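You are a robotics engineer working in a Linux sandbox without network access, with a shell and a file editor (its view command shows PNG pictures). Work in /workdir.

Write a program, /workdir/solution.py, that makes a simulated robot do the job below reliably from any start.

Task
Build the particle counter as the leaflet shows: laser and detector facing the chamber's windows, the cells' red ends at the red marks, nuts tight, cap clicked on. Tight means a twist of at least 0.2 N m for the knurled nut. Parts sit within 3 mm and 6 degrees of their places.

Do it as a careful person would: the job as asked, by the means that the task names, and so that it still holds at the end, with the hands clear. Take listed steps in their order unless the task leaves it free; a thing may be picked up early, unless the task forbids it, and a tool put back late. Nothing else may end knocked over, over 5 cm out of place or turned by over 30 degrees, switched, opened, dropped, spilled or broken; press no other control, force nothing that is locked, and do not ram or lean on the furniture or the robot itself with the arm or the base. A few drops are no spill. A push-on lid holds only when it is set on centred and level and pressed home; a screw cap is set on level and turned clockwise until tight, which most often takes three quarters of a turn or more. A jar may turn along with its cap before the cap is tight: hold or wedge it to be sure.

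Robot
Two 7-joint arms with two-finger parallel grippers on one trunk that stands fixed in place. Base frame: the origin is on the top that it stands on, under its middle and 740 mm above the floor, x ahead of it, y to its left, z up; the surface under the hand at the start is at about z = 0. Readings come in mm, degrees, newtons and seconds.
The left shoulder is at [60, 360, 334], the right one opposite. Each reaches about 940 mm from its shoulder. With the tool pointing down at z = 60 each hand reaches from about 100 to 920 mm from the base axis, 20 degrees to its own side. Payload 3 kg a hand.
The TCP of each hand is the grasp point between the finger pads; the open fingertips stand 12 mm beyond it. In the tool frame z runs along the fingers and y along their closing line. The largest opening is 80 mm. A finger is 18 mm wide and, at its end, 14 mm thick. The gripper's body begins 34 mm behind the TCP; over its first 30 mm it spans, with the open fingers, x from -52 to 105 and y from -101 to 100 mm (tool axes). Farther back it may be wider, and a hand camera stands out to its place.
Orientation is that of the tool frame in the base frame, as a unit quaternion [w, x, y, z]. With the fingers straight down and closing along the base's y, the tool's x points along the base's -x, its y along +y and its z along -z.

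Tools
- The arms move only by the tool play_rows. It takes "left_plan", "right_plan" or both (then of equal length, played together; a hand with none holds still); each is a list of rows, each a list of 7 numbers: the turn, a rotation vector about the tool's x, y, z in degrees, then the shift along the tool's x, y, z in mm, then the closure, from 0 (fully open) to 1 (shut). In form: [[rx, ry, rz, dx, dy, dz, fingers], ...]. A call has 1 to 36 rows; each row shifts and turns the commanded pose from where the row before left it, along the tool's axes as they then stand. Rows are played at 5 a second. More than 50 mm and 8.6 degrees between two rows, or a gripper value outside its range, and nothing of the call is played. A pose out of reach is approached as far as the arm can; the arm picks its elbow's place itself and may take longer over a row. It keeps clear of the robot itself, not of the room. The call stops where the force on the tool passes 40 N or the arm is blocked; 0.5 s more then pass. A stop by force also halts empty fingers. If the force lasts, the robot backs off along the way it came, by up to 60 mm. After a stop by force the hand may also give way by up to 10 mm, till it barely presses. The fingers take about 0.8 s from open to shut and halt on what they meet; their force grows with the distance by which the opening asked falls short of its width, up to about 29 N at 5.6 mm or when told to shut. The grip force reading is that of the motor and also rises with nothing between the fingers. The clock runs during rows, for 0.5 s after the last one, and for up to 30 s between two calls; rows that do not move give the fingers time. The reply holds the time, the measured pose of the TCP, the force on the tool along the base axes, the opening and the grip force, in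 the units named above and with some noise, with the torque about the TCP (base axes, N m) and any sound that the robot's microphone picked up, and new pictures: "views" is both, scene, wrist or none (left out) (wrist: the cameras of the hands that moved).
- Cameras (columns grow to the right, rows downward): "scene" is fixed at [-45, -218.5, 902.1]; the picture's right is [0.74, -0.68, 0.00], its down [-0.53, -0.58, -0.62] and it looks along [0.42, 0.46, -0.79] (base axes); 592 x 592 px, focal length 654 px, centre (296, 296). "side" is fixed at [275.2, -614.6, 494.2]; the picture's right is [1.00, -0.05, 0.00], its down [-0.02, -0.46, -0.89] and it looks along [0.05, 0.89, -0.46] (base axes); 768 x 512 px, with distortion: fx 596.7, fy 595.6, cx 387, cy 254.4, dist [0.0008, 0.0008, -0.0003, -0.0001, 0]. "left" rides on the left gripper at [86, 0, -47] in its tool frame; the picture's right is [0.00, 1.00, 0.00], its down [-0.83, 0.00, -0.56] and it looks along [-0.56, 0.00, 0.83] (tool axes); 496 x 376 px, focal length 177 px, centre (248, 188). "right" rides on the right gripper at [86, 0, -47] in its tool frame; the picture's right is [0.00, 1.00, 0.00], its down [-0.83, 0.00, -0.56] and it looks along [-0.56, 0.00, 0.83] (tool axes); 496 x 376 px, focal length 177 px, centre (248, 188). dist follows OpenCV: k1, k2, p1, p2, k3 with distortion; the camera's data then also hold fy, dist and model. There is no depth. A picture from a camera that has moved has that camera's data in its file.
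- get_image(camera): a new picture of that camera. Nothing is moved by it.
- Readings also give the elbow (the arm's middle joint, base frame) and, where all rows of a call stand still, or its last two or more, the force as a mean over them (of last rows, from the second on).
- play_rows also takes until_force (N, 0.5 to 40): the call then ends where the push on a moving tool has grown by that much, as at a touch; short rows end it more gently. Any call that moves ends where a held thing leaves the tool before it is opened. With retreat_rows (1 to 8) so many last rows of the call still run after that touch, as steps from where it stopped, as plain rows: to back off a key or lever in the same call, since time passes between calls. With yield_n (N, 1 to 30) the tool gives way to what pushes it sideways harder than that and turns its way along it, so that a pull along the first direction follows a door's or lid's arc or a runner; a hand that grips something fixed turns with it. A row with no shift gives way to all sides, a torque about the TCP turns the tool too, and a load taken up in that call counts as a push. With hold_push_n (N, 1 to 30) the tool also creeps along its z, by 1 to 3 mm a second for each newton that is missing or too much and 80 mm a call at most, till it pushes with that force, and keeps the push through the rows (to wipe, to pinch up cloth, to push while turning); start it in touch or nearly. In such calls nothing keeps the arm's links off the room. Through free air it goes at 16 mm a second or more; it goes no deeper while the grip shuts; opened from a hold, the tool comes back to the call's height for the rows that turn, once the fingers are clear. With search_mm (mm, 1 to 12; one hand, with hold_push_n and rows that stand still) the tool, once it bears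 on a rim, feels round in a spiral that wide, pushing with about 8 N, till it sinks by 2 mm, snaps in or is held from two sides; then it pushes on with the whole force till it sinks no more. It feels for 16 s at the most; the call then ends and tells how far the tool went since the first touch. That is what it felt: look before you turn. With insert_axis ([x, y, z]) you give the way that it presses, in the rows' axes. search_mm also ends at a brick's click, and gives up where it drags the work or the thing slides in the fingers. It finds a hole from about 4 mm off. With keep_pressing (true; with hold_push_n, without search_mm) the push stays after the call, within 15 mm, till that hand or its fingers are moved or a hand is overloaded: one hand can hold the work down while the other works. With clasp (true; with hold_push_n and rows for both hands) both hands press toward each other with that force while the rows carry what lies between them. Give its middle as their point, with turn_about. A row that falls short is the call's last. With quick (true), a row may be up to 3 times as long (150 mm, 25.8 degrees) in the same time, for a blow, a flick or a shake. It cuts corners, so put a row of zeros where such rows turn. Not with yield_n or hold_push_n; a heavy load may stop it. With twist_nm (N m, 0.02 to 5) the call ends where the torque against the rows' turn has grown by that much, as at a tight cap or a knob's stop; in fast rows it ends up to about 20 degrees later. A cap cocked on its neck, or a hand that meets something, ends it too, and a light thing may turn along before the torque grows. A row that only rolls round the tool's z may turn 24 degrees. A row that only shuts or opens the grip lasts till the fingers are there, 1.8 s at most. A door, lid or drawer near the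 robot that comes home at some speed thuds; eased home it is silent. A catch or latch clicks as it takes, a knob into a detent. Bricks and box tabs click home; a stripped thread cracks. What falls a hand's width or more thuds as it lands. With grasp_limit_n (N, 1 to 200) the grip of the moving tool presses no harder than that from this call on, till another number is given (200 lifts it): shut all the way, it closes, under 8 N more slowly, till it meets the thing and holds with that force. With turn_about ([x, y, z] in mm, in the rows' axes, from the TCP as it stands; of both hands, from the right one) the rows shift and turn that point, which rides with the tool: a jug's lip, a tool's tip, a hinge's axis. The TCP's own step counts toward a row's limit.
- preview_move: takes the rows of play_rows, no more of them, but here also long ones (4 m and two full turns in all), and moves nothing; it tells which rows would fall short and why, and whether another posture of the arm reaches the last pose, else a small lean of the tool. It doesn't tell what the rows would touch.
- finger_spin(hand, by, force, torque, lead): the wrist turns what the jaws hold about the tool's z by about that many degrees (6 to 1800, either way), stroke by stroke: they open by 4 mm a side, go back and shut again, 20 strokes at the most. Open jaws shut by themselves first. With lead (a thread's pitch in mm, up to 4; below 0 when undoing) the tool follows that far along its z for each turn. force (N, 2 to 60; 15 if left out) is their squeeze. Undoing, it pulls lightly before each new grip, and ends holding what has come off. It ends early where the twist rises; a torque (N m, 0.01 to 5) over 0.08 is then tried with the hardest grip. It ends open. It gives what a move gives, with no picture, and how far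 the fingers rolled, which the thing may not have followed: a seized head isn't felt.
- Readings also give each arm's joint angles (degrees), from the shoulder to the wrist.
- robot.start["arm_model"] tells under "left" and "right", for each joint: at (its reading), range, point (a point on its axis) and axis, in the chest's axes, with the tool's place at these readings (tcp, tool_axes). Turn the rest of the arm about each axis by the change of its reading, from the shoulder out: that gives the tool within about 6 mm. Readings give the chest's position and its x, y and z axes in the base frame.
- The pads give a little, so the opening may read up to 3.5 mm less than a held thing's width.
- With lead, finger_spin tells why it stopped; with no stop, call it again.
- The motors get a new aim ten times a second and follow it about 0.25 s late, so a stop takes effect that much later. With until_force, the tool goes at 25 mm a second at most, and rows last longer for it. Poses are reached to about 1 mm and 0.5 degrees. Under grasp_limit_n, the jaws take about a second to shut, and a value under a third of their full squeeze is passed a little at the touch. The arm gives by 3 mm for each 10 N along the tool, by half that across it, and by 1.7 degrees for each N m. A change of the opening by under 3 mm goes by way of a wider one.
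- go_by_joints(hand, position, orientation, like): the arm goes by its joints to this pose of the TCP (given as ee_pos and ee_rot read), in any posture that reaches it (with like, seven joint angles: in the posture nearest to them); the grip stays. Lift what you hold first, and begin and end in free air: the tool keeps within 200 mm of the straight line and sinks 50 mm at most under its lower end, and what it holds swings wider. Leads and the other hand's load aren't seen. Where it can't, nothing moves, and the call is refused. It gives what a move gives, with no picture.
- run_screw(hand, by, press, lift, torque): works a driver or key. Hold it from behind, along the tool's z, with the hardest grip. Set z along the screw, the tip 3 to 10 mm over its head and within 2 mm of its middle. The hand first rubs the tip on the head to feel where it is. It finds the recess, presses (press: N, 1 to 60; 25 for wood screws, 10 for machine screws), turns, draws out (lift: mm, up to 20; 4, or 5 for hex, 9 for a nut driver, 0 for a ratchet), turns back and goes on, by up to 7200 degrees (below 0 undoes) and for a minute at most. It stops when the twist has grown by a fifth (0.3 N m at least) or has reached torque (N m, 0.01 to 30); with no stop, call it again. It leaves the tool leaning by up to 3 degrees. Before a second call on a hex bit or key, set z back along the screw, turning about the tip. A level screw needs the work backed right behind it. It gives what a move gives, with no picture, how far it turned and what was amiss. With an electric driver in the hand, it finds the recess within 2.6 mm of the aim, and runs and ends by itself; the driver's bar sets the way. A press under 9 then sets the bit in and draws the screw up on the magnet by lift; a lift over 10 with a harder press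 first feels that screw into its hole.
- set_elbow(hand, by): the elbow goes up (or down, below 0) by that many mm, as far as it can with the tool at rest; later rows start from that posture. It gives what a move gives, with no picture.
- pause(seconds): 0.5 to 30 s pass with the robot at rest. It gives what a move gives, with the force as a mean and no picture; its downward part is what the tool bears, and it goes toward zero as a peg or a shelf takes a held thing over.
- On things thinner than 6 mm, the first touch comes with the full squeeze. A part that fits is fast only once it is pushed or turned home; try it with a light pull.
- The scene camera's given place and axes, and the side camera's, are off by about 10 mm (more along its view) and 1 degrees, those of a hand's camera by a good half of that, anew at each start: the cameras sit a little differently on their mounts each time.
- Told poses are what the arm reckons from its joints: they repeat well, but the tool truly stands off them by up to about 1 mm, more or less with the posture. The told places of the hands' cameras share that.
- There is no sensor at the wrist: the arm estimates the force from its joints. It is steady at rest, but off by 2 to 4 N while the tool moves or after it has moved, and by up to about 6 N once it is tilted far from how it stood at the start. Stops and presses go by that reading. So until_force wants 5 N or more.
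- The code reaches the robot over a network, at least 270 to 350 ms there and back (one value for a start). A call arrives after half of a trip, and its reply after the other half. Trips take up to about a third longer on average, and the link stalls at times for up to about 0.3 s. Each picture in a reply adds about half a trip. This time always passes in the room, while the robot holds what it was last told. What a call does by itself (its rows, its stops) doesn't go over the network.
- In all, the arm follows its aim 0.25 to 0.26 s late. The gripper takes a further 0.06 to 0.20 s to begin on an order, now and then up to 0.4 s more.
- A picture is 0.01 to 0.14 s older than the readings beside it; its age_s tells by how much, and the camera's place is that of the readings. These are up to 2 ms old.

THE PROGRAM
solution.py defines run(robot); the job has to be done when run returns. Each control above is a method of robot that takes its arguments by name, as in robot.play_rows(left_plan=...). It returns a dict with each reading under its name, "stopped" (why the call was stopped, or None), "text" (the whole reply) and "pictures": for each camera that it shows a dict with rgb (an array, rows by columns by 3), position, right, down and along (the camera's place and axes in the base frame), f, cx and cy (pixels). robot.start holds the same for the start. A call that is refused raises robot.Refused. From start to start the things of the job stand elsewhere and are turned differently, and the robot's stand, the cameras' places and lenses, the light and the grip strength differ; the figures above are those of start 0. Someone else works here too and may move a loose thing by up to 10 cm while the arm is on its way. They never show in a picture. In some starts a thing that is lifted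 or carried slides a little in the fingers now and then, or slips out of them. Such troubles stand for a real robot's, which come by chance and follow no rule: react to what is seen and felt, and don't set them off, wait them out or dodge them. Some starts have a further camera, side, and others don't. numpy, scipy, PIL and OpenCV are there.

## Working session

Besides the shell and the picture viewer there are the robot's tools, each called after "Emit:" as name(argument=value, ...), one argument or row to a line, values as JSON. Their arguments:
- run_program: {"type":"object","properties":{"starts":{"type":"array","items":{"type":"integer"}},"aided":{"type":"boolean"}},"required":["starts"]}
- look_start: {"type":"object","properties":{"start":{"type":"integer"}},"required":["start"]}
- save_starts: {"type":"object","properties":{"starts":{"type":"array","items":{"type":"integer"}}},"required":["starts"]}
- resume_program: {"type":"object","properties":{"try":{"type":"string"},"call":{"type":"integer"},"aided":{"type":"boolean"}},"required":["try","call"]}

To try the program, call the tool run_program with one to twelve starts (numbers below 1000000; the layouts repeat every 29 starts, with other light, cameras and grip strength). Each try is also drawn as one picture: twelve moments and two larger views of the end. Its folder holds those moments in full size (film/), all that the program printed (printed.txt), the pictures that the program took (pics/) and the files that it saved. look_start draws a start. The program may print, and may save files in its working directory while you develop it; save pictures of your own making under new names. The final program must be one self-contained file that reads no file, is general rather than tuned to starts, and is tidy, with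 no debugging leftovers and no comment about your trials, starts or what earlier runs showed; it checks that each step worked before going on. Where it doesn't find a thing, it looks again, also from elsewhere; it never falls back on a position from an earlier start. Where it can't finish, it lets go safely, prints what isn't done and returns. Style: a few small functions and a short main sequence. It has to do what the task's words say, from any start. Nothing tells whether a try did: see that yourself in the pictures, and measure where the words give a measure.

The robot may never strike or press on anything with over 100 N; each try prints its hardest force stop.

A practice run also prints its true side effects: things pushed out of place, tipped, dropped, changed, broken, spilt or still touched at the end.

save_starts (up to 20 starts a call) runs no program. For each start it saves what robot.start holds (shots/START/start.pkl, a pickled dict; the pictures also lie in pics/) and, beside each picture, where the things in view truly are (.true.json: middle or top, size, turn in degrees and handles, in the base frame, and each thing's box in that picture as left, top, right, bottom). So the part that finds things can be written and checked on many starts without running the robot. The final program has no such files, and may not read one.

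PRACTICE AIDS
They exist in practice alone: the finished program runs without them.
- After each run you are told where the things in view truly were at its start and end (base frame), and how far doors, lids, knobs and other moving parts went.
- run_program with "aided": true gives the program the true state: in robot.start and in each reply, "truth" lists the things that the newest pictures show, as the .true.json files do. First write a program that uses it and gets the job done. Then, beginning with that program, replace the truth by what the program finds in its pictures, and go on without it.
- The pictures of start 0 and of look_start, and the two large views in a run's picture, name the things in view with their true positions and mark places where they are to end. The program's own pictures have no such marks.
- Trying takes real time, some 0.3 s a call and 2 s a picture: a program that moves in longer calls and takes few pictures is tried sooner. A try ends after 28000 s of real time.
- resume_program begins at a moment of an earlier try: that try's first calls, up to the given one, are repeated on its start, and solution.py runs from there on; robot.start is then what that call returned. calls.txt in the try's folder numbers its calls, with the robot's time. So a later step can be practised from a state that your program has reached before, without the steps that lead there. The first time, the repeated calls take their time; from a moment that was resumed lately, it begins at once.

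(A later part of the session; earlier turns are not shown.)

```bash
cd /workdir && cat src/d_arm.py src/e_plan.py src/f0_grip.py
```

```text
# ---------------------------------------------------------------- arms

UPPER_ARM, FOREARM, WRIST = np.array([82.5, 0, 316]), np.array([-82.5, 0, 384]), np.array([-88.0, 0, 207])
PARKED = np.array([0, -30, 0, 90, 0, 120, 0.0])
SPHERES = [[(-3, 0, 52, 78), (-78, 0, 46, 81), (3, 0, 134, 75)],
           [(-6, -22, -99, 71), (-8, 78, 3, 66), (-8, -73, 7, 66)],
           [(0, 0, 120, 75), (0, 0, 220, 72), (82, 55, 316, 68), (82, -55, 316, 68)],
           [(0, 0, -300, 70), (0, 10, -220, 72), (0, 60, -150, 60), (0, 70, -75, 58), (4, 78, 6, 62), (-3, -5, 2, 74)],
           [(0, 0, -240, 56), (0, 0, -165, 60),
            (-3, 0, -79, 59), (0, 70, -61, 53), (0, -70, -62, 52), (93, 0, -73, 25), (0, 0, -7, 39)]]
NEAR_END, MOVING, LINKS, FAR_END = slice(0, 7), slice(6, 23), slice(8, 18), slice(14, 23)


def hand_boxes(opening, closing_to=80):
    """Boxes (low and high corner, tool frame) around the fingers on their way, the body and the camera."""
    inner, outer = min(opening, closing_to) / 2, opening / 2
    fingers = [[(-9, inner, -7), (9, outer + 14.5, 12)], [(-10, inner + 3, -20), (10, outer + 22, -5)],
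               [(-11, inner + 8, -34), (11, outer + 27, -18)]]
    fingers += [[(a[0], -b[1], a[2]), (b[0], -a[1], b[2])] for a, b in fingers]
    body = [[(-21, -102, -60), (21, 102, -32)], [(-32, -102, -150), (32, 102, -60)], [(-53, -17, -92), (0, 17, -37)],
            [(68, -16, -84), (101, 16, -42)], [(101, -16, -84), (113, 16, -52)], [(0, -8, -100), (80, 8, -62)]]
    return np.array(fingers + body, float)


def box_distance(boxes, points):
    """Least distance of the points (in columns) from each box; below zero inside."""
    low, high = np.float32(boxes).transpose(1, 2, 0)[..., None]
    return np.maximum(low - points[:, None], points[:, None] - high).max(0).min(1, initial=99)


def sphere_gaps(these, those):
    """Least room between two sets of spheres, for rows of them."""
    apart = norm(these[..., :, None, :3] - those[..., None, :, :3]) - these[..., :, None, 3] - those[..., None, :, 3]
    return apart.min((-1, -2))


def within(points, low, high):
    """Those of the points (in columns) that lie between two corners."""
    return points.compress(((points > np.float32(low)[:, None]) & (points < np.float32(high)[:, None])).all(0), 1)


def corners(boxes):
    return np.where(np.array(list(itertools.product((0, 1), repeat=3))), boxes[:, None, 0], boxes[:, None, 1]).reshape(-1, 3)


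class Arm:
    """Kinematics, state and basic moves of one arm."""

    def __init__(self, robot, side):
        self.robot, self.side = robot, side
        model = robot.start["arm_model"][side]
        self.shoulder = np.add(robot.start["chest position"], model["point"][0])
        self.limits = np.array(model["range"], float)
        self.signs = np.where(np.arange(7) % 2, 1, np.sign(model["axis"][0][2]))
        self.closure, self.offset, self.barred = 0.0, np.zeros(3), []
        self.read(robot.start)
        self.aim = self.pose
        self.told_mount = inv(self.pose) @ camera_pose(robot.start["pictures"][side])
        self.correction, self.told_offset = np.eye(4), np.zeros(3)

    @property
    def mount(self):
        return self.told_mount @ self.correction

    def read(self, reply):
        w, x, y, z = reply[self.side + "_ee_rot"]
        self.pose = shift(*self.offset + reply[self.side + "_ee_pos"])
        self.pose[:3, :3] = Rotation.from_quat([x, y, z, w]).as_matrix()
        self.joints = np.array(reply[self.side + "_joint angles"], float)
        self.opening = reply[self.side + "_grip_width"]
        self.force = np.array(reply[self.side + "_wrist_force"])
        self.reply = reply
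        return reply

    def links(self, joints):
        """Tool poses, and spheres (x, y, z, radius) along the arm from its foot to its fingers, for rows of joint angles."""
        q = np.atleast_2d(joints) * self.signs
        head = shift(*self.shoulder) @ turn(Z, q[:, 0])
        upper = head @ turn(Y, q[:, 1]) @ turn(Z, q[:, 2])
        fore = upper @ shift(*UPPER_ARM) @ turn(Y, q[:, 3]) @ shift(*FOREARM) @ turn(Z, q[:, 4])
        tool = fore @ turn(Y, q[:, 5]) @ shift(*WRIST) @ turn(Z, q[:, 6])
        foot = np.broadcast_to(shift(*self.shoulder[:2]), head.shape)
        spheres = [np.c_[link[:, :3] @ (*point, 1), np.full(len(q), radius)]
                   for link, part in zip((foot, head, upper, fore, tool), SPHERES) for *point, radius in part]
        return tool, np.stack(spheres, 1)

    def postures(self, pose):
        """All joint angles that give the pose, in steps of the last joint."""
        q7 = np.arange(*np.sort(self.limits[6] * self.signs[6]), 2)
        hand = (pose @ turn(Z, -q7))[:, :3, :3]
        wrist = pose[:3, 3] - self.shoulder - hand @ WRIST
        seen = np.einsum("nji,nj->ni", hand, wrist)
        a, b = norm(UPPER_ARM), norm(FOREARM)
        found = []
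        with np.errstate(invalid="ignore"):
            q4 = np.degrees(np.arccos((norm(wrist) ** 2 - a * a - b * b) / (2 * a * b))
                            + np.arccos(UPPER_ARM @ FOREARM / (a * b)))
            bent = turn(Y, -q4)[:, :3, :3] @ UPPER_ARM + FOREARM
            for way in (1, -1):
                q6 = np.degrees(way * np.arccos(bent[:, Z] / np.hypot(seen[:, X], seen[:, Z]))
                                - np.arctan2(seen[:, X], seen[:, Z]))
                across = np.einsum("nij,nj->ni", turn(Y, q6)[:, :3, :3], seen)
                q5 = np.degrees(np.arctan2(0, bent[:, X]) - np.arctan2(across[:, Y], across[:, X]))
                upper = hand @ (turn(Y, -q6) @ turn(Z, -q5) @ turn(Y, -q4))[:, :3, :3]
                for lean in (1, -1):
                    q123 = np.degrees([np.arctan2(lean * upper[:, Y, Z], lean * upper[:, X, Z]),
                                       lean * np.arccos(upper[:, Z, Z]),
                                       np.arctan2(lean * upper[:, Z, Y], -lean * upper[:, Z, X])])
                    found.append(np.stack([*q123, q4, q5, q6, q7], 1))
        low, high = self.limits.T
        joints = (np.vstack(found) * self.signs - low) % 360 + low
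        return joints[((joints > low + 2) & (joints < high - 2)).all(1)]

    def strain(self, joints):
        """How awkward postures are: twisted, near a joint's end or stretched."""
        room = np.minimum(joints - self.limits[:, 0], self.limits[:, 1] - joints)
        return ((joints[:, 2] / 70) ** 2 + (joints[:, 4] / 70) ** 2 + (joints[:, 0] / 130) ** 2
                + (np.maximum(1 - room / (20, 15, 20, 10, 20, 15, 30), 0) ** 2).sum(1) * 4
                + np.maximum(1 - (joints[:, 3] - 27) / 30, 0) ** 2 * 6
                + np.maximum(-joints[:, 1] / 20 - 2, 0) ** 2 + np.maximum(joints[:, 3] / 5 - 32, 0) ** 2)

    def play(self, rows, **options):
        """Plays rows; the aim follows them unless the arm stopped or fell short."""
        plan = [[*map(float, step[3:]), *map(float, step[:3]), self.closure] for step in rows]
        reply = self.read(self.robot.play_rows(**{self.side + "_plan": plan}, **options))
        for step in rows:
            self.aim = self.aim @ motion(step)
        if reply["stopped"] or max(gap(self.aim, self.pose)) > 6:
            self.aim = self.pose
        return reply

    def slide(self, goal, speed=150, **options):
        """Moves the tool in a straight line; tells whether it got there."""
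        way = step_of(inv(self.aim) @ goal)
        count = int(min(max(norm(way[:3]) * 5 / speed, norm(way[3:]) / 6) + 1, 36))
        stations = [self.aim @ motion(way * k / count) for k in range(count + 1)]
        reply = self.play([step_of(inv(a) @ b) for a, b in zip(stations, stations[1:])], **options)
        return not reply["stopped"] and max(gap(goal, self.pose)) < 3

    def swing(self, joints, pose):
        x, y, z, w = Rotation.from_matrix(pose[:3, :3]).as_quat().tolist()
        reply = self.read(self.robot.go_by_joints(hand=self.side, position=(pose[:3, 3] - self.offset).tolist(),
                                                  orientation=[w, x, y, z], like=joints.tolist()))
        self.aim = pose if not reply["stopped"] and max(gap(pose, self.pose)) < 3 else self.pose
        if reply["stopped"]:
            raise Trouble("the %s arm was stopped on its way" % self.side)

    def open_to(self, opening):
        self.closure = float(np.clip(1 - opening / 80, 0, 1))
        return self.play([np.zeros(6)])

    def align(self, views):
        """Makes the told places of the camera agree with those of the tool."""
        matrix = np.vstack([np.c_[view.told[:3, :3], np.eye(3)] for view in views])
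        apart = np.concatenate([(view.tool - view.told @ inv(self.told_mount))[:3, 3] for view in views])
        self.told_offset = np.linalg.lstsq(matrix, apart, rcond=0.02)[0][3:]
        self.told_mount = motion(np.mean([step_of(inv(view.tool) @ shift(*self.told_offset) @ view.told)
                                          for view in views], 0))

    def shift_frame(self, offset):
        """Lets this arm's positions agree with the common frame."""
        self.offset, self.told_offset = self.offset + offset, self.told_offset + offset
        self.pose, self.aim = shift(*offset) @ self.pose, shift(*offset) @ self.aim

    def picture(self, opening=None):
        self.closure = self.closure if opening is None else float(1 - opening / 80)
        return View(self, self.play([np.zeros(6)], views="wrist")["pictures"][self.side])

    def corrected(self, goal):
        """The aim that brings the tool to the goal, if it misses as it does now."""
        return goal @ inv(self.pose) @ self.aim


def camera_pose(picture):
    pose = shift(*picture["position"])
    pose[:3, :3] = Rotation.from_matrix(np.transpose([picture[k] for k in ("right", "down", "along")])).as_matrix()
    return pose
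# ---------------------------------------------------------------- room to move

LIFT = 55


def rough(pose):
    return tuple((pose[:3] * (10, 10, 10, 0.06)).round().flat)


class Room:
    """The free room of one arm among the things, the walls and the other arm."""

    def __init__(self, arm, other, things, plate):
        self.arm, self.other, self.known = arm, other, {}
        points = np.vstack([apply(thing.pose, thing.shape.points) for thing in things])
        self.points, self.tree = np.array(points.T, np.float32, order="C"), cKDTree(points[points[:, Z] > 20])
        self.walls = plate.pose[:2, 3] + (BENCH_BACK, BENCH_END)
        self.slabs = [thing.shape.planes[0] @ inv(thing.pose) for thing in things if thing.shape in (PLATE, LEAFLET)]

    def around(self, pose):
        """The same room, for a hand that stays near that place."""
        room = copy.copy(self)
        room.points = within(self.points, pose[:3, 3] - (220, 220, pose[Z, 3] - 0.5), pose[:3, 3] + 220)
        return room

    def hand_gap(self, pose, boxes, below=0.0):
        return self.hand_gaps(pose, boxes, below).min()

    def hand_gaps(self, pose, boxes, below=0.0):
        """Room round each box of the hand; what lies lower than its lowest point by more than below doesn't count."""
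        reach = apply(pose, corners(boxes))
        near = within(self.points, reach.min(0) - (20, 20, below), reach.max(0) + 20)
        near = np.float32(pose[:3, :3].T) @ (near - np.float32(pose[:3, 3:]))
        near = within(near, boxes[:, 0].min(0) - 20, boxes[:, 1].max(0) + 20)
        gaps = np.minimum(box_distance(boxes, near), 20) - 2 * (boxes[:, 1, Z] < -25)
        sunk = reach[:, Z].min() < 0 or any((slab[:, :3] @ reach.T + slab[:, 3:]).max(0).min() < 0 for slab in self.slabs)
        return np.minimum(gaps, -1 if sunk else (self.walls - reach[:, :2]).min() - 3)

    def arm_gaps(self, joints):
        """Least room round the arm's links, for rows of joint angles."""
        spheres = self.arm.links(joints)[1]
        centres, radii = spheres[:, LINKS, :3], spheres[:, LINKS, 3]
        room = np.min([self.tree.query(centres, distance_upper_bound=110)[0], (self.walls - centres[..., :2]).min(-1),
                       centres[..., Z] - 30], 0) - radii
        return np.min([room.min(1), sphere_gaps(spheres[:, FAR_END], spheres[:, NEAR_END]) - 6,
                       sphere_gaps(spheres[:, MOVING], self.other) - 9], 0).clip(None, 50)

    def posture(self, pose, near=None, pull=200):
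        """The cost and joint angles of the best clear posture for the pose."""
        joints = self.arm.postures(pose)
        if not len(joints):
            return np.inf, None
        cost = self.arm.strain(joints) + (0 if near is None else (np.abs(joints - near).max(1) / pull) ** 2)
        joints, cost = joints[np.argsort(cost)[:80]], np.sort(cost)[:80]
        gaps = self.arm_gaps(joints)
        cost = np.where(gaps > 0, cost + (np.minimum(gaps - 25, 0) / 15) ** 2, np.inf)
        return cost.min(), joints[cost.argmin()] if np.isfinite(cost.min()) else None

    def working_posture(self, pose):
        """The cost and joint angles of a posture over the pose, from which the tool can go straight down to it."""
        key = rough(pose)
        if any(max(np.divide(gap(pose, other), (20, 18))) < 1 for other in self.arm.barred):
            return np.inf, None
            strain, joints = self.posture(shift(z=LIFT) @ pose, self.arm.joints)
            if strain < 30:
                strain = max(strain, self.posture(pose, joints, 15)[0] - 0.5)
            if strain < 30 and self.hand_gap(shift(z=LIFT) @ pose, hand_boxes(40)) < 1:
                strain = np.inf
            self.known[key] = strain, joints

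    def is_clear(self, start, goal, boxes):
        """Whether the arm can go straight from one posture to the other."""
        line = np.linspace(start, goal, int(np.abs(goal - start).max() / 4) + 4)
        arm, poses = self.arm_gaps(line), self.arm.links(line)[0]
        if arm.min() < min(arm[0] - 3, arm[-1] - 3, 15):
            return False
        ends = np.minimum([self.hand_gap(pose, boxes, 20) for pose in poses[[0, -1]]], 12) - 1.5
        away = [norm(poses[:, :3, 3] - pose[:3, 3]) / 10 + end for pose, end in zip(poses[[0, -1]], ends)]
        wanted = np.minimum(np.min(away, 0), 10.5)
        return all(self.hand_gap(pose, boxes, 20) > gap_ for pose, gap_ in zip(poses[1:-1], wanted[1:-1]))

    def exits(self, joints, boxes):
        """The posture, and those above and in front of it that can be reached straight from it."""
        pose, inward = self.arm.links(joints)[0][0], np.sign(self.arm.shoulder[Y])
        steps = [(0, 0, 50), (0, 0, 120), (0, 0, 220), (-80, 0, 120), (90, 0, 30), (150, 0, 130), (120, 120 * inward, 90)]
        moved = [self.posture(shift(*step) @ pose, joints, 25)[1] for step in steps
                 if self.hand_gap(shift(*step) @ pose, boxes, 20) > 3]
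        return [[]] + [[via] for via in moved if via is not None and self.is_clear(joints, via, boxes)]

    def routes(self, start, goal, boxes):
        """Clear lists of postures from the start to the goal, the shortest first."""
        if self.is_clear(start, goal, boxes):
            yield [goal]
        high = [np.r_[joints[0], PARKED[1:6], joints[6]] for joints in (start, goal)]
        ends = list(itertools.product(self.exits(start, boxes), self.exits(goal, boxes)))
        for middle in [], [(high[0] + high[1]) / 2], high, [PARKED]:
            if any(min(self.arm_gaps(via)[0], self.hand_gap(self.arm.links(via)[0][0], boxes, 20)) < 10 for via in middle):
                continue
            ways = [([start, *a][-1:] + middle + [*b, goal][:1], a + middle + b + [goal]) for a, b in ends]
            ways.sort(key=lambda way: np.sum(np.abs(np.diff([start, *way[1]], axis=0))[:, :6].max(1) + 10))
            clear = (way for across, way in ways
                     if len(way) > 1 and all(self.is_clear(*leg, boxes) for leg in zip(across, across[1:])))
            yield from itertools.islice(clear, 2)

    def travel(self, joints, pose, boxes):
        """Brings the arm into the posture, which gives the pose, by a clear way."""
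        for _ in range(2):
            start = self.arm.joints
            for way in self.routes(start, joints, boxes):
                if all(self.leg(via, pose if via is joints else None) for via in way):
                    return
                if start is not self.arm.joints:
                    break
        raise NoWay("the %s arm finds no way" % self.arm.side)

    def leg(self, joints, pose=None, splits=2):
        """One straight way of the joints; the robot takes a wide curve only in pieces."""
        try:
            self.arm.swing(joints, self.arm.links(joints)[0][0] if pose is None else pose)
            return True
        except self.arm.robot.Refused:
            if not splits or np.abs(joints - self.arm.joints).max() < 20:
                return False
            return self.leg((self.arm.joints + joints) / 2, None, splits - 1) and self.leg(joints, pose, splits - 1)

    def reach(self, options, boxes):
        """Goes to the best of several (cost, pose) that it can reach; tells whether it did."""
        ranked = []
        for cost, pose in sorted(options, key=lambda option: option[0]):
            if len(ranked) > 2 and cost > sorted(entry[0] for entry in ranked)[2]:
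                break
            strain, joints = self.posture(pose, self.arm.joints)
            if strain < 12 and self.hand_gap(pose, boxes, 20) > 10:
                ranked.append((cost + strain, joints, pose))
        for _, joints, pose in sorted(ranked, key=lambda entry: entry[0])[:3]:
            with contextlib.suppress(NoWay):
                self.travel(joints, pose, boxes)
                return True
        return False


def viewpoints(arm, point, distance, azimuth, dip):
    """(cost, tool pose) for looking at the point, about from that direction."""
    return [((swing / 30) ** 2 + (tilt / 12) ** 2 + (farther / 50) ** 2,
             shift(*point) @ turn(Z, azimuth + swing) @ turn(Y, dip + tilt) @ shift(-distance - farther)
             @ turn(Y, 90) @ turn(Z, 90) @ inv(arm.mount))
            for swing in range(-75, 76, 15) for tilt in (-24, -12, 0, 12) for farther in (0, 50, 100)]


# ---------------------------------------------------------------- grips
# Pairs of faces that the pads can hold: their middle, the part's axis that runs from one to the other,
# their distance, and their half extents across that axis.

FACES = {
    "chamber": [((0, 0, 23), axis, 44 + 2 * (axis == Z), 21, 21) for axis in (X, Y, Z)],
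    "laser": [((0, 0, 18), X, 25.6, 17, 17), ((0, -4.1, 24), Y, 43.8, 5, 5), ((0, 0, 18), Z, 36, 12, 17)],
    **{name: [((0, 0, 32), X, 34, 4, 10), ((0, 0, 21), Z, 42, 17, 4)] for name in RACK_PLACES},
    "sleeve": [((0, 0, 17.1), Y, 26, 0, 5.6), ((0, 0, 11.4), Z, 22.8, 6, 6)],
    "jet": [((0, 0, 19.4), Y, 15.6, 0, 5.9), ((0, 0, 20), Z, 40, 2, 2)],
    "cap": [((0, 0, 7), Y, 13.8, 0, 7)],
    "cell": [((0, 0, 9), X, 17.8, 12, 0), ((0, 0, 9), Y, 64, 5, 5)],
    "spacer": [((0, 0, 7), Y, 14.8, 0, 7)],
    "capsule": [((0, 0, 30), Y, 24.3, 0, 13), ((0, 0, 27.5), Z, 55, 2, 2)],
    "pump": [((0, 0, 13), X, 43.7, 11, 13), ((0, 0, 13), Y, 23.7, 16, 13), ((9.2, 0, 22), Z, 43.8, 8, 8)],
    "board": [((9, 0, 6.6), Y, 33.8, 10.7, 5.1)],
    "nut": [((0, 0, 10), Y, 26.7, 0, 4), ((0, 0, 7), Z, 14.1, 6, 6)],
}

Grip = collections.namedtuple("Grip", "cost pose width")
Stop = collections.namedtuple("Stop", "cost pose opening joints")
Plan = collections.namedtuple("Plan", "cost arm grip start end")


def grips_on(middle, axis, width, *extents):
    """Grips on a pair of faces from all round: the best for each depth, as far as the pads still hold."""
    frame = shift(*middle) @ (turn(Z, 90), np.eye(4), turn(X, 90))[axis]
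    points = np.array([(u, 0, z) for u, z in itertools.product(*(np.linspace(-e, e, 11) for e in extents))])
    offsets = np.array([[shift(aside, 0, -back) for aside in (0, -3, 3, -6, 6)] for back in np.arange(0, 33, 1.5)])
    poses = (turn(Y, np.add.outer([0, 90, 180, 270], [0, 15, 25, 35, 45, 55, 65, 75]).ravel()) @ DOWN)[:, None, None] @ offsets
    u, _, z = np.moveaxis((points - poses[..., None, :3, 3]) @ poses[..., :3, :3], -1, 0)
    held = (ndtr(8.5 - np.abs(u)) * ndtr(9 - np.abs(z - 2.5))).mean(-1)
    costs = 6 * (1 - held / held.max()) ** 2 + 0.05 * np.arange(5) + 0.002 * np.abs(offsets[..., Z, 3] + 12)
    useful = (held > 0.2 * held.max()) & (costs <= costs.min(-1, keepdims=True) + np.ptp(extents) * 0.1 * (np.arange(5) > 2))
    return [Grip(cost, frame @ pose, width) for cost, pose in zip(costs[useful], poses[useful])]


@functools.lru_cache(None)
def grips(kind):
    """The ways to hold a part, as tool poses in its frame."""
    shape, found = SHAPES[kind], []
    for face in FACES[kind]:
        turned = inv(shift(*face[0])) @ shape.symmetries @ shift(*face[0])
        flips = HALF[:1 if (turned[:, face[1], face[1]] < -0.99).any() else 2]
        found += [grip._replace(pose=grip.pose @ flip) for grip in grips_on(*face) for flip in flips]
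    return [grip for grip in found
            if box_distance(hand_boxes(grip.width + 3), apply(inv(grip.pose), shape.edge_points).T).min() > 0.8]


def variants(shape, pose):
    """The poses that look like this one; a round part is first rolled about its axis till its x is level."""
    if len(shape.symmetries) <= 2:
        return pose @ shape.symmetries
    rolled = pose @ shape.symmetries[:360]
    return rolled[np.argmin(np.abs(rolled[:, Z, X]) - 0.02 * rolled[:, X, X])] @ shape.symmetries[::15]


def slant(poses):
    """How awkwardly tool poses lean."""
    usable = (poses[..., Z, Z] < -0.36) & (np.abs(poses[..., Z, Y]) < 0.3)
    return np.where(usable, (1 + poses[..., Z, Z]) * 9 + 12 * poses[..., Z, Y] ** 2, np.inf)


def stops(room, poses, width, most, limit):
    """The tool poses at which the hand has room to come down and work its fingers, the cheapest first."""
    found, boxes = [], hand_boxes(width + 5, width)
    for cost, pose in zip(slant(poses), poses):
        if cost < limit:
            gaps = room.hand_gaps(shift(z=-1.2) @ pose, boxes)
            if gaps.min() > 0.3:
                cost += max(1 - gaps.min() / 7, 0) ** 2 * 3
                found.append(Stop(cost, pose, min(width + np.clip(2.5 + gaps[:6].min(), 5, most), 80), None))
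    return sorted(found, key=lambda stop: stop.cost)


def best_stop(room, options, limit):
    """The cheapest stop, counting the arm's posture over it and at it."""
    best = Stop(limit, None, None, None)
    for stop in options:
        if stop.cost < best.cost:
            strain, joints = room.working_posture(stop.pose)
            if stop.cost + strain < best.cost:
                best = stop._replace(cost=stop.cost + strain, joints=joints)
    return best


def all_variants(kind, poses):
    return np.vstack([variants(SHAPES[kind], pose) for pose in poses])


def best_plan(rooms, kind, start, goals, limit=25):
    """The arm, the grip and the tool poses that bring a part from its start to one of the goals."""
    starts, ends = all_variants(kind, [start]), all_variants(kind, goals)
    here, there = rooms[0].around(start), rooms[0].around(goals[0])
    ranked = [(grip.cost + slant(starts @ grip.pose).min() + slant(ends @ grip.pose).min(), grip) for grip in grips(kind)]
    best, enough = Plan(limit, None, None, None, None), limit
    for least, grip in sorted(ranked, key=lambda entry: entry[0]):
        if least > enough:
            break
        last = stops(there, ends @ grip.pose, grip.width, 12, best.cost - grip.cost)
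        first = last and stops(here, starts @ grip.pose, grip.width, 20, best.cost - grip.cost - last[0].cost)
        for room in rooms if first else []:
            begin = best_stop(room, first, best.cost - grip.cost - last[0].cost)
            if begin.joints is not None:
                end = best_stop(room, last, best.cost - grip.cost - begin.cost)
                if end.joints is not None:
                    best = Plan(grip.cost + begin.cost + end.cost, room.arm, grip, begin, end)
                    enough = min(enough, (least + best.cost - 0.5) / 2)
    return best if best.arm else None
```

```bash
cd /workdir && cat src/g0_survey.py src/h_do.py
```

```text
# ---------------------------------------------------------------- the bench

SEARCH_ORDER = ["board", "chamber", "pump", "nut 1", "nut 2", "rack", "laser", "sleeve", "stand", "tray", "cell 1", "cell 2",
                "capsule", "spacer 1", "spacer 2", "cap", "jet"]


def kind_of(name):
    return name.rstrip(" 12")


def shape_of(name):
    return {"rack": FULL_RACK, "stand": STAND, "tray": TRAY, **SHAPES}[kind_of(name)]


def square(point, reach):
    return [(value - reach, value + reach) for value in point[:2]]


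class Bench:
    """The two arms, and where everything stands."""

    def __init__(self, robot):
        self.arms = [Arm(robot, side) for side in ("left", "right")]
        self.plate = Thing(PLATE, shift(370, 2000))
        self.things = {"post": Thing(POST, np.eye(4)),
                       **{arm.side: Thing(ARM_FOOT, shift(*arm.shoulder[:2])) for arm in self.arms}}

    def others(self, *names):
        return [thing for name, thing in self.things.items() if name not in names]

    def room(self, arm, *without):
        """The arm's room while the other one is parked."""
        return Room(arm, self.arms[arm is self.arms[0]].links(PARKED)[1][0], self.others(*without), self.plate)

    def park(self, arm):
        if np.abs(arm.joints - PARKED).max() > 10:
            self.room(arm).travel(PARKED, arm.links(PARKED)[0][0], hand_boxes(arm.opening))

    def look(self, arm, options):
        """A list with the picture from the best of the (cost, pose) options; empty if none can be reached."""
        self.park(self.arms[arm is self.arms[0]])
        return [arm.picture()] if self.room(arm).reach(options, hand_boxes(arm.opening)) else []

    def area(self):
        return (20, 640), (self.plate.pose[Y, 3] - 525, self.plate.pose[Y, 3] + 540)

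    def overview(self):
        """Finds the base plate and the leaflet from high up."""
        views = []
        for arm, y in zip(self.arms, (200, -200)):
            views += self.look(arm, [(0, shift(400, y, 330) @ turn(Y, 15) @ DOWN)])
        self.plate.pose, score = find_plate(views)
        if score < 0.5:
            raise Trouble("the base plate was not found")
        self.things.update(plate=self.plate, neighbour=Thing(NEXT_KIT, self.plate.pose))
        self.things["leaflet"] = find_leaflet(views, self.plate, self.others())
        return views

    def calibrate(self, arm):
        """Looks at the base plate from all round, to learn the camera's mount and the arm's offset."""
        views, side = [], np.sign(arm.shoulder[Y])
        for y, z, yaw, lean in [(100, 170, 0, 0), (-100, 170, 0, 0), (0, 95, -80, 0), (0, 95, 0, 0), (0, 95, 80, 0),
                                (100, 130, -90, 40), (0, 95, -165, 0)]:
            views += self.look(arm, [((swing / 20) ** 2 + (nearer / 25) ** 2, self.plate.pose @ shift(-20, side * (y + nearer), z)
                                      @ turn(Z, side * yaw + swing) @ turn(Y, lean) @ DOWN)
                                     for swing in range(-40, 41, 20) for nearer in range(0, 200, 25)])
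        arm.align(views)
        pose = calibrate(arm, views, self.plate.pose)
        if not any(other.offset.any() for other in self.arms):
            self.plate.pose = shift(*pose[:2, 3]) @ turn(Z, step_of(pose)[5])
        arm.shift_frame(self.plate.pose[:3, 3] - pose[:3, 3])
        return views

    def sweep(self, arm):
        """Pictures of the arm's half of the bench."""
        views, side = [], np.sign(arm.shoulder[Y])
        for x, y, azimuth in [(470, 330, 0), (330, 400, -70), (170, 340, -150), (170, 110, -150), (170, 200, -70)]:
            point = (x, self.plate.pose[Y, 3] + side * y, 0)
            views += self.look(arm, viewpoints(arm, point, 270, side * azimuth, 75))
        return views

    def survey(self):
        views = self.overview()
        for arm in self.arms[::-1]:
            views += self.calibrate(arm) + self.sweep(arm)
        self.find_all(views)
        for name in SEARCH_ORDER:
            thing = self.things[name]
            log(name, "surveyed", thing.score, thing.middle, thing.pose[Z, Z])
            if name in SEATS and (thing.score < 0.4 or thing.pose[Z, Z] < 0.99):
                self.locate(name)

    def find_all(self, views):
        self.things["leaflet"] = find_leaflet(views[:2], self.plate, self.others("leaflet"))
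        self.things["neighbour"].pose = self.plate.pose
        for name in SEARCH_ORDER:
            shape = shape_of(name)
            for view in views:
                view.expect(self.others())
            thing = search(views, shape, self.others(), self.area(), name in ("jet", "capsule"))[0]
            self.things[name] = thing
            if name == "rack":
                thing.shape = RACK
                self.things.update({lens: Thing(SHAPES[lens], thing.pose @ place) for lens, place in RACK_PLACES.items()})

    def views_of(self, point, distance):
        """Pictures of a place from three sides."""
        views = []
        for arm in sorted(self.arms, key=lambda arm: norm(arm.shoulder - point) - 150 * (np.abs(arm.joints - PARKED).max() > 10)):
            for azimuth in (0, 100, -100) if len(views) < 2 else ():
                views += self.look(arm, viewpoints(arm, point, distance, azimuth, 56))
        return views

    def search(self, name, views, area):
        for view in views:
            view.expect(self.others(name))
        return search(views, self.things[name].shape, self.others(name), area) if views else []

    def leads(self, name):
        """Where a part may be: at its last place, near that, or anywhere."""
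        point = self.things[name].middle
        yield point
        yield from [thing.middle for thing in self.search(name, self.views_of(point, 280), square(point, 160))[:2]]
        views = self.views_of(self.plate.middle, 250) + self.sweep(self.arms[0]) + self.sweep(self.arms[1])
        yield from [thing.middle for thing in self.search(name, views, self.area())[:4]]

    def locate(self, name):
        """Finds a part anew, however it lies, and measures it from close by."""
        thing, found = self.things[name], []
        for point in self.leads(name):
            views = self.views_of(point, 170)
            tries = self.search(name, views, square(point, 45))[:1]
            if views and not found:
                tries.append(polish(views, thing, self.others(name)))
            found += tries
            for view in views: log(name, "located", [100 * t.score for t in tries], best_of(tries).middle, best_of(tries).pose[Z, :3], view=view, thing=best_of(tries))
            if found and best_of(found).score > 0.28:
                break
        if not found or best_of(found).score < 0.15:
            raise Trouble("the %s was not found" % name)
        self.things[name] = best_of(found)

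    def seat(self, name):
        return self.plate.pose @ shift(*SEATS[name])

    def free_spots(self, name):
        """Places on the table with room all round, the handiest first."""
        x, y = np.meshgrid(np.arange(230, 560, 20), np.arange(*self.area()[1], 20))
        places = np.c_[x.ravel(), y.ravel()]
        taken = np.vstack([apply(thing.pose, thing.shape.points) for thing in self.others(name)])
        room = cKDTree(taken[taken[:, Z] < 150, :2]).query(places)[0] - self.things[name].shape.radius
        cost = (norm(places - self.things[name].middle[:2]) + norm(places - self.plate.middle[:2])) / 8 - np.minimum(room, 70)
        found = []
        for place in places[room > 25][np.argsort(cost[room > 25])]:
            if len(found) < 4 and all(norm(place - other) > 100 for other in found):
                found.append(place)
        return [shift(*place) for place in found]


# ---------------------------------------------------------------- handling

STILL = np.zeros(6)


def confirm(bench, name, view):
    """Measures a part anew where it is thought to be."""
    thing, others = bench.things[name], bench.others(name)
    view.expect(others)
    found = polish([view], thing, others)
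    log(name, "seen", found.score, step_of(inv(thing.pose) @ thing.shape.nearest(found.pose, thing.pose)), view=view, thing=found)
    if found.score < min(0.25, 0.5 * thing.score):
        raise Lost(name)
    thing.pose = thing.shape.nearest(found.pose, thing.pose)


def as_seen(bench, view, pose):
    """A pose on the base plate, shifted as the plate is in this picture."""
    plate = Thing(PLATE, bench.plate.pose)
    fit([view], plate, bench.others("plate"), (1, 1, 1, 0.1, 0.1, 0.2), (2.5, 1.5))
    return shift(*(plate.pose @ inv(bench.plate.pose) @ pose - pose)[:2, 3]) @ pose


def hover(bench, arm, stop, boxes, *without):
    """Brings the tool over the stop."""
    pose = shift(z=LIFT) @ stop.pose
    bench.park(bench.arms[arm is bench.arms[0]])
    try:
        if max(gap(arm.pose, pose)) > 12 or not arm.slide(pose):
            bench.room(arm, *without).travel(stop.joints, pose, boxes)
    except NoWay:
        arm.barred.append(stop.pose)
        raise


class Hold:
    """A part in a hand."""

    def __init__(self, bench, name, plan):
        self.bench, self.name, self.thing = bench, name, bench.things[name]
        self.arm, self.width, self.pose = plan.arm, plan.grip.width, inv(plan.grip.pose)
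        self.clicked = False

    def check(self):
        """Follows the part while the fingers show that it is between them."""
        self.thing.pose = self.arm.pose @ self.pose
        self.clicked |= "snap" in self.arm.reply["text"]
        if not -4 < self.arm.opening - self.width < 2.5:
            log(self.name, "not in the hand", self.arm.opening - self.width)
            raise Lost(self.name)

    def take(self, stop):
        """Grips the part and lifts it; tells whether it lay close enough to where the grip was planned for."""
        arm, before = self.arm, self.thing.pose
        hover(self.bench, arm, stop, hand_boxes(arm.opening))
        confirm(self.bench, self.name, arm.picture(stop.opening))
        grasp = self.thing.pose @ inv(before) @ stop.pose
        if max(np.divide(gap(grasp, stop.pose), (3, 5))) > 1:
            return False
        arrived = arm.slide(grasp, 25, until_force=10)
        log(self.name, arm.side, "down", arm.reply["stopped"], step_of(inv(grasp) @ arm.pose), "slant", grasp[Z, Z])
        if not arrived:
            arm.barred.append(stop.pose)
            raise Lost(self.name)
        arm.open_to(0)
        self.pose = motion(step_of(inv(arm.pose) @ grasp) * (1, 0, 1, 0, 1, 0)) @ self.pose
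        log(self.name, "shut", arm.opening - self.width, step_of(inv(grasp) @ arm.pose), arm.force)
        self.check()
        arm.slide(shift(z=LIFT) @ grasp, 60)
        log(self.name, "lifted", arm.reply["stopped"], arm.opening - self.width)
        self.check()
        return True

    def look(self):
        """Sees whether the part has slid in the fingers; gives the picture, or None if it has."""
        view, others = self.arm.picture(), self.bench.others(self.name)
        self.check()
        view.expect(others)
        tool = view.pose @ inv(self.arm.mount)
        tries = [Thing(self.thing.shape, tool @ shift(*down * -tool[Z, :3]) @ turn(Y, tilt) @ self.pose)
                 for down, tilt in itertools.product((0, 4, 8), (0, -10, 10))]
        for thing in tries:
            fit([view], thing, others, (3, 0.2, 3, 0.2, 8, 0.2), (4, 2.5, 1.5), tool)
            thing.score = support([view], thing, others)
        found = max(tries, key=lambda thing: thing.score + 0.05 * (thing is tries[0]))
        middle = shift(*apply(self.pose, self.thing.shape.middle))
        slid = step_of(inv(middle) @ inv(tool) @ found.pose @ inv(self.pose) @ middle)
        still = support([view], Thing(self.thing.shape, tool @ self.pose), others)
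        log(self.name, "in hand", still, tries[0].score, found.score, slid, view=view, thing=found)
        if found.score > still + 0.1 and (norm(slid[:3]) > 2.5 or norm(slid[3:]) > 5):
            self.pose = inv(tool) @ found.pose
            log(self.name, "SLID")
            return None
        return view

    def bring(self, goals):
        """Carries the part over the best of the goals; gives the stop, the goal and a picture."""
        for _ in range(6):
            room = self.bench.room(self.arm, self.name)
            poses = all_variants(kind_of(self.name), goals) @ inv(self.pose)
            stop = best_stop(room, stops(room.around(goals[0]), poses, self.width, 12, 25), 25)
            if stop.joints is None:
                break
            body = apply(self.pose, self.thing.shape.corners)
            try:
                hover(self.bench, self.arm, stop, np.vstack([hand_boxes(self.width), [[body.min(0), body.max(0)]]]), self.name)
            except NoWay:
                continue
            finally:
                self.check()
            view = self.look()
            if view:
                return stop, stop.pose @ self.pose, view
        raise NoWay("the %s cannot be set down as it is held" % self.name)

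    def lower(self, goal):
        """Lowers the part till it bears on something; gives how far it is then above the goal."""
        self.arm.slide(shift(z=32) @ goal @ inv(self.pose), 60)
        self.arm.slide(shift(z=-5) @ goal @ inv(self.pose), 15, until_force=8)
        self.check()
        log(self.name, "lowered", self.arm.reply["stopped"], (self.thing.pose - goal)[:3, 3], self.arm.force, heard(self.arm))
        return self.thing.pose[Z, 3] - goal[Z, 3]

    def press(self, goal, force, **options):
        """Pushes the part down; gives how far it is then above the goal."""
        self.arm.play([STILL] * 10, hold_push_n=force, insert_axis=(-self.arm.pose[Z, :3]).tolist(), **options)
        self.arm.aim = self.arm.pose
        self.check()
        log(self.name, "pressed", self.arm.reply["stopped"], (self.thing.pose - goal)[:3, 3], self.arm.force, heard(self.arm))
        return self.thing.pose[Z, 3] - goal[Z, 3]

    def release(self, stop, goal):
        self.arm.open_to(stop.opening)
        self.arm.slide(shift(z=LIFT) @ self.arm.pose, 80)
        self.thing.pose = goal
        confirm(self.bench, self.name, self.arm.picture())

    def set_down(self, choices):
        """Puts the part on the table, at the first list of poses that the arm can get to."""
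        for goals in choices:
            with contextlib.suppress(NoWay):
                stop, goal, _ = self.bring(goals)
                self.lower(goal)
                return self.release(stop, goal)
        raise Trouble("the %s cannot be set down" % self.name)

    def insert(self):
        """Puts the part into its seat; the cap has to click."""
        for _ in range(3):
            stop, goal, view = self.bring([self.bench.seat(self.name)])
            aim = as_seen(self.bench, view, goal)
            log(self.name, "seat", (aim - goal)[:3, 3], "slant", stop.pose[Z, Z])
            home = self.lower(aim) < 2 or self.press(aim, 12, search_mm=5) < 3
            if self.name == "cap":
                home = self.clicked or self.press(aim, 22) < 3 and self.clicked
            if home:
                return self.release(stop, goal)
            self.arm.slide(shift(z=LIFT) @ stop.pose, 40)
        raise NoWay("the %s does not go into its seat" % self.name)


def plan_for(bench, name, start, goals):
    return best_plan([bench.room(arm, name) for arm in bench.arms], kind_of(name), start, goals)


def take(bench, name, goals):
    """Picks the part with a grip that suits one of the goals; None if there is no such grip."""
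    for _ in range(10):
        plan = plan_for(bench, name, bench.things[name].pose, goals)
        if plan is None:
            log(name, "no plan")
            return None
        log(name, "plan", plan.arm.side, plan.grip.cost, plan.start.cost, plan.end.cost)
        hold = Hold(bench, name, plan)
        with contextlib.suppress(NoWay):
            if hold.take(plan.start):
                return hold
    return None


def parking(bench, name):
    """Lists of poses on free spots: upright ones first, then those from which the part can be stood up."""
    ways, spots = rests(bench.things[name].shape, True), bench.free_spots(name)
    upright = ways[:, Z, Z] > 0.9
    yield from (spot @ ways[upright] for spot in spots)
    for spot in spots[:2]:
        poses = [pose for pose in spot @ ways[~upright] if plan_for(bench, name, pose, spot @ ways[upright])]
        yield from [np.array(poses)] if poses else []


def move_aside(bench, name):
    """Sets a part on a free spot, upright if possible; tells whether it could be gripped for that."""
    for goals in parking(bench, name):
        hold = take(bench, name, goals)
        if hold:
            hold.set_down(itertools.chain([goals], parking(bench, name)))
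            return True
    return False


def let_go(bench):
    """Sets down whatever a hand holds, and takes the hands out of the low room."""
    for arm in bench.arms:
        if arm.closure == 1 and arm.opening > 5:
            arm.slide(shift(z=15 - arm.pose[Z, 3]) @ arm.pose, 25, until_force=8)
        if arm.closure == 1:
            arm.open_to(arm.opening + 6)
        if arm.pose[Z, 3] < 90:
            arm.slide(shift(z=90 - arm.pose[Z, 3]) @ arm.pose, 60)


def persist(bench, step, name):
    """Repeats a step till it tells that it is done, and finds the parts that get lost on the way."""
    for arm in bench.arms:
        arm.barred.clear()
    for _ in range(8):
        try:
            if step(bench, name):
                return
        except Trouble as trouble:
            log(name, "TROUBLE", type(trouble).__name__, trouble)
            let_go(bench)
            bench.locate(trouble.args[0] if isinstance(trouble, Lost) else name)
    raise Trouble("the %s does not get to its place" % name)


def clear_away(bench, name):
    """Takes a part off the base plate, if it stands there."""
    return level_at([bench.plate], *bench.things[name].middle[:2]) == 0 or not move_aside(bench, name)


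def is_seated(bench, name):
    thing, seat = bench.things[name], bench.seat(name)
    return norm(thing.middle - apply(seat, thing.shape.middle)) < 2.5 and thing.shape.angle_between(thing.pose, seat) < 5


def make_room(bench, name):
    """Moves the part to a free spot, or else a loose part that stands close to it or to its seat."""
    places = np.array([bench.things[name].middle, bench.seat(name)[:3, 3]])
    apart = {other: norm(places - bench.things[other].middle).min() for other in list(SEATS)[list(SEATS).index(name):]}
    if not any(move_aside(bench, other) for other in sorted(apart, key=apart.get) if apart[other] < 110):
        raise Trouble("the %s cannot be gripped" % name)


def install(bench, name):
    """Brings a part to its seat, by way of a free spot if need be; tells whether it is seen there."""
    if is_seated(bench, name):
        return True
    hold = take(bench, name, [bench.seat(name)])
    if not hold:
        make_room(bench, name)
        return False
    try:
        hold.insert()
    except NoWay:
        hold.set_down(parking(bench, name))
        return False
    if not is_seated(bench, name):
        raise Lost(name)
    return True
```

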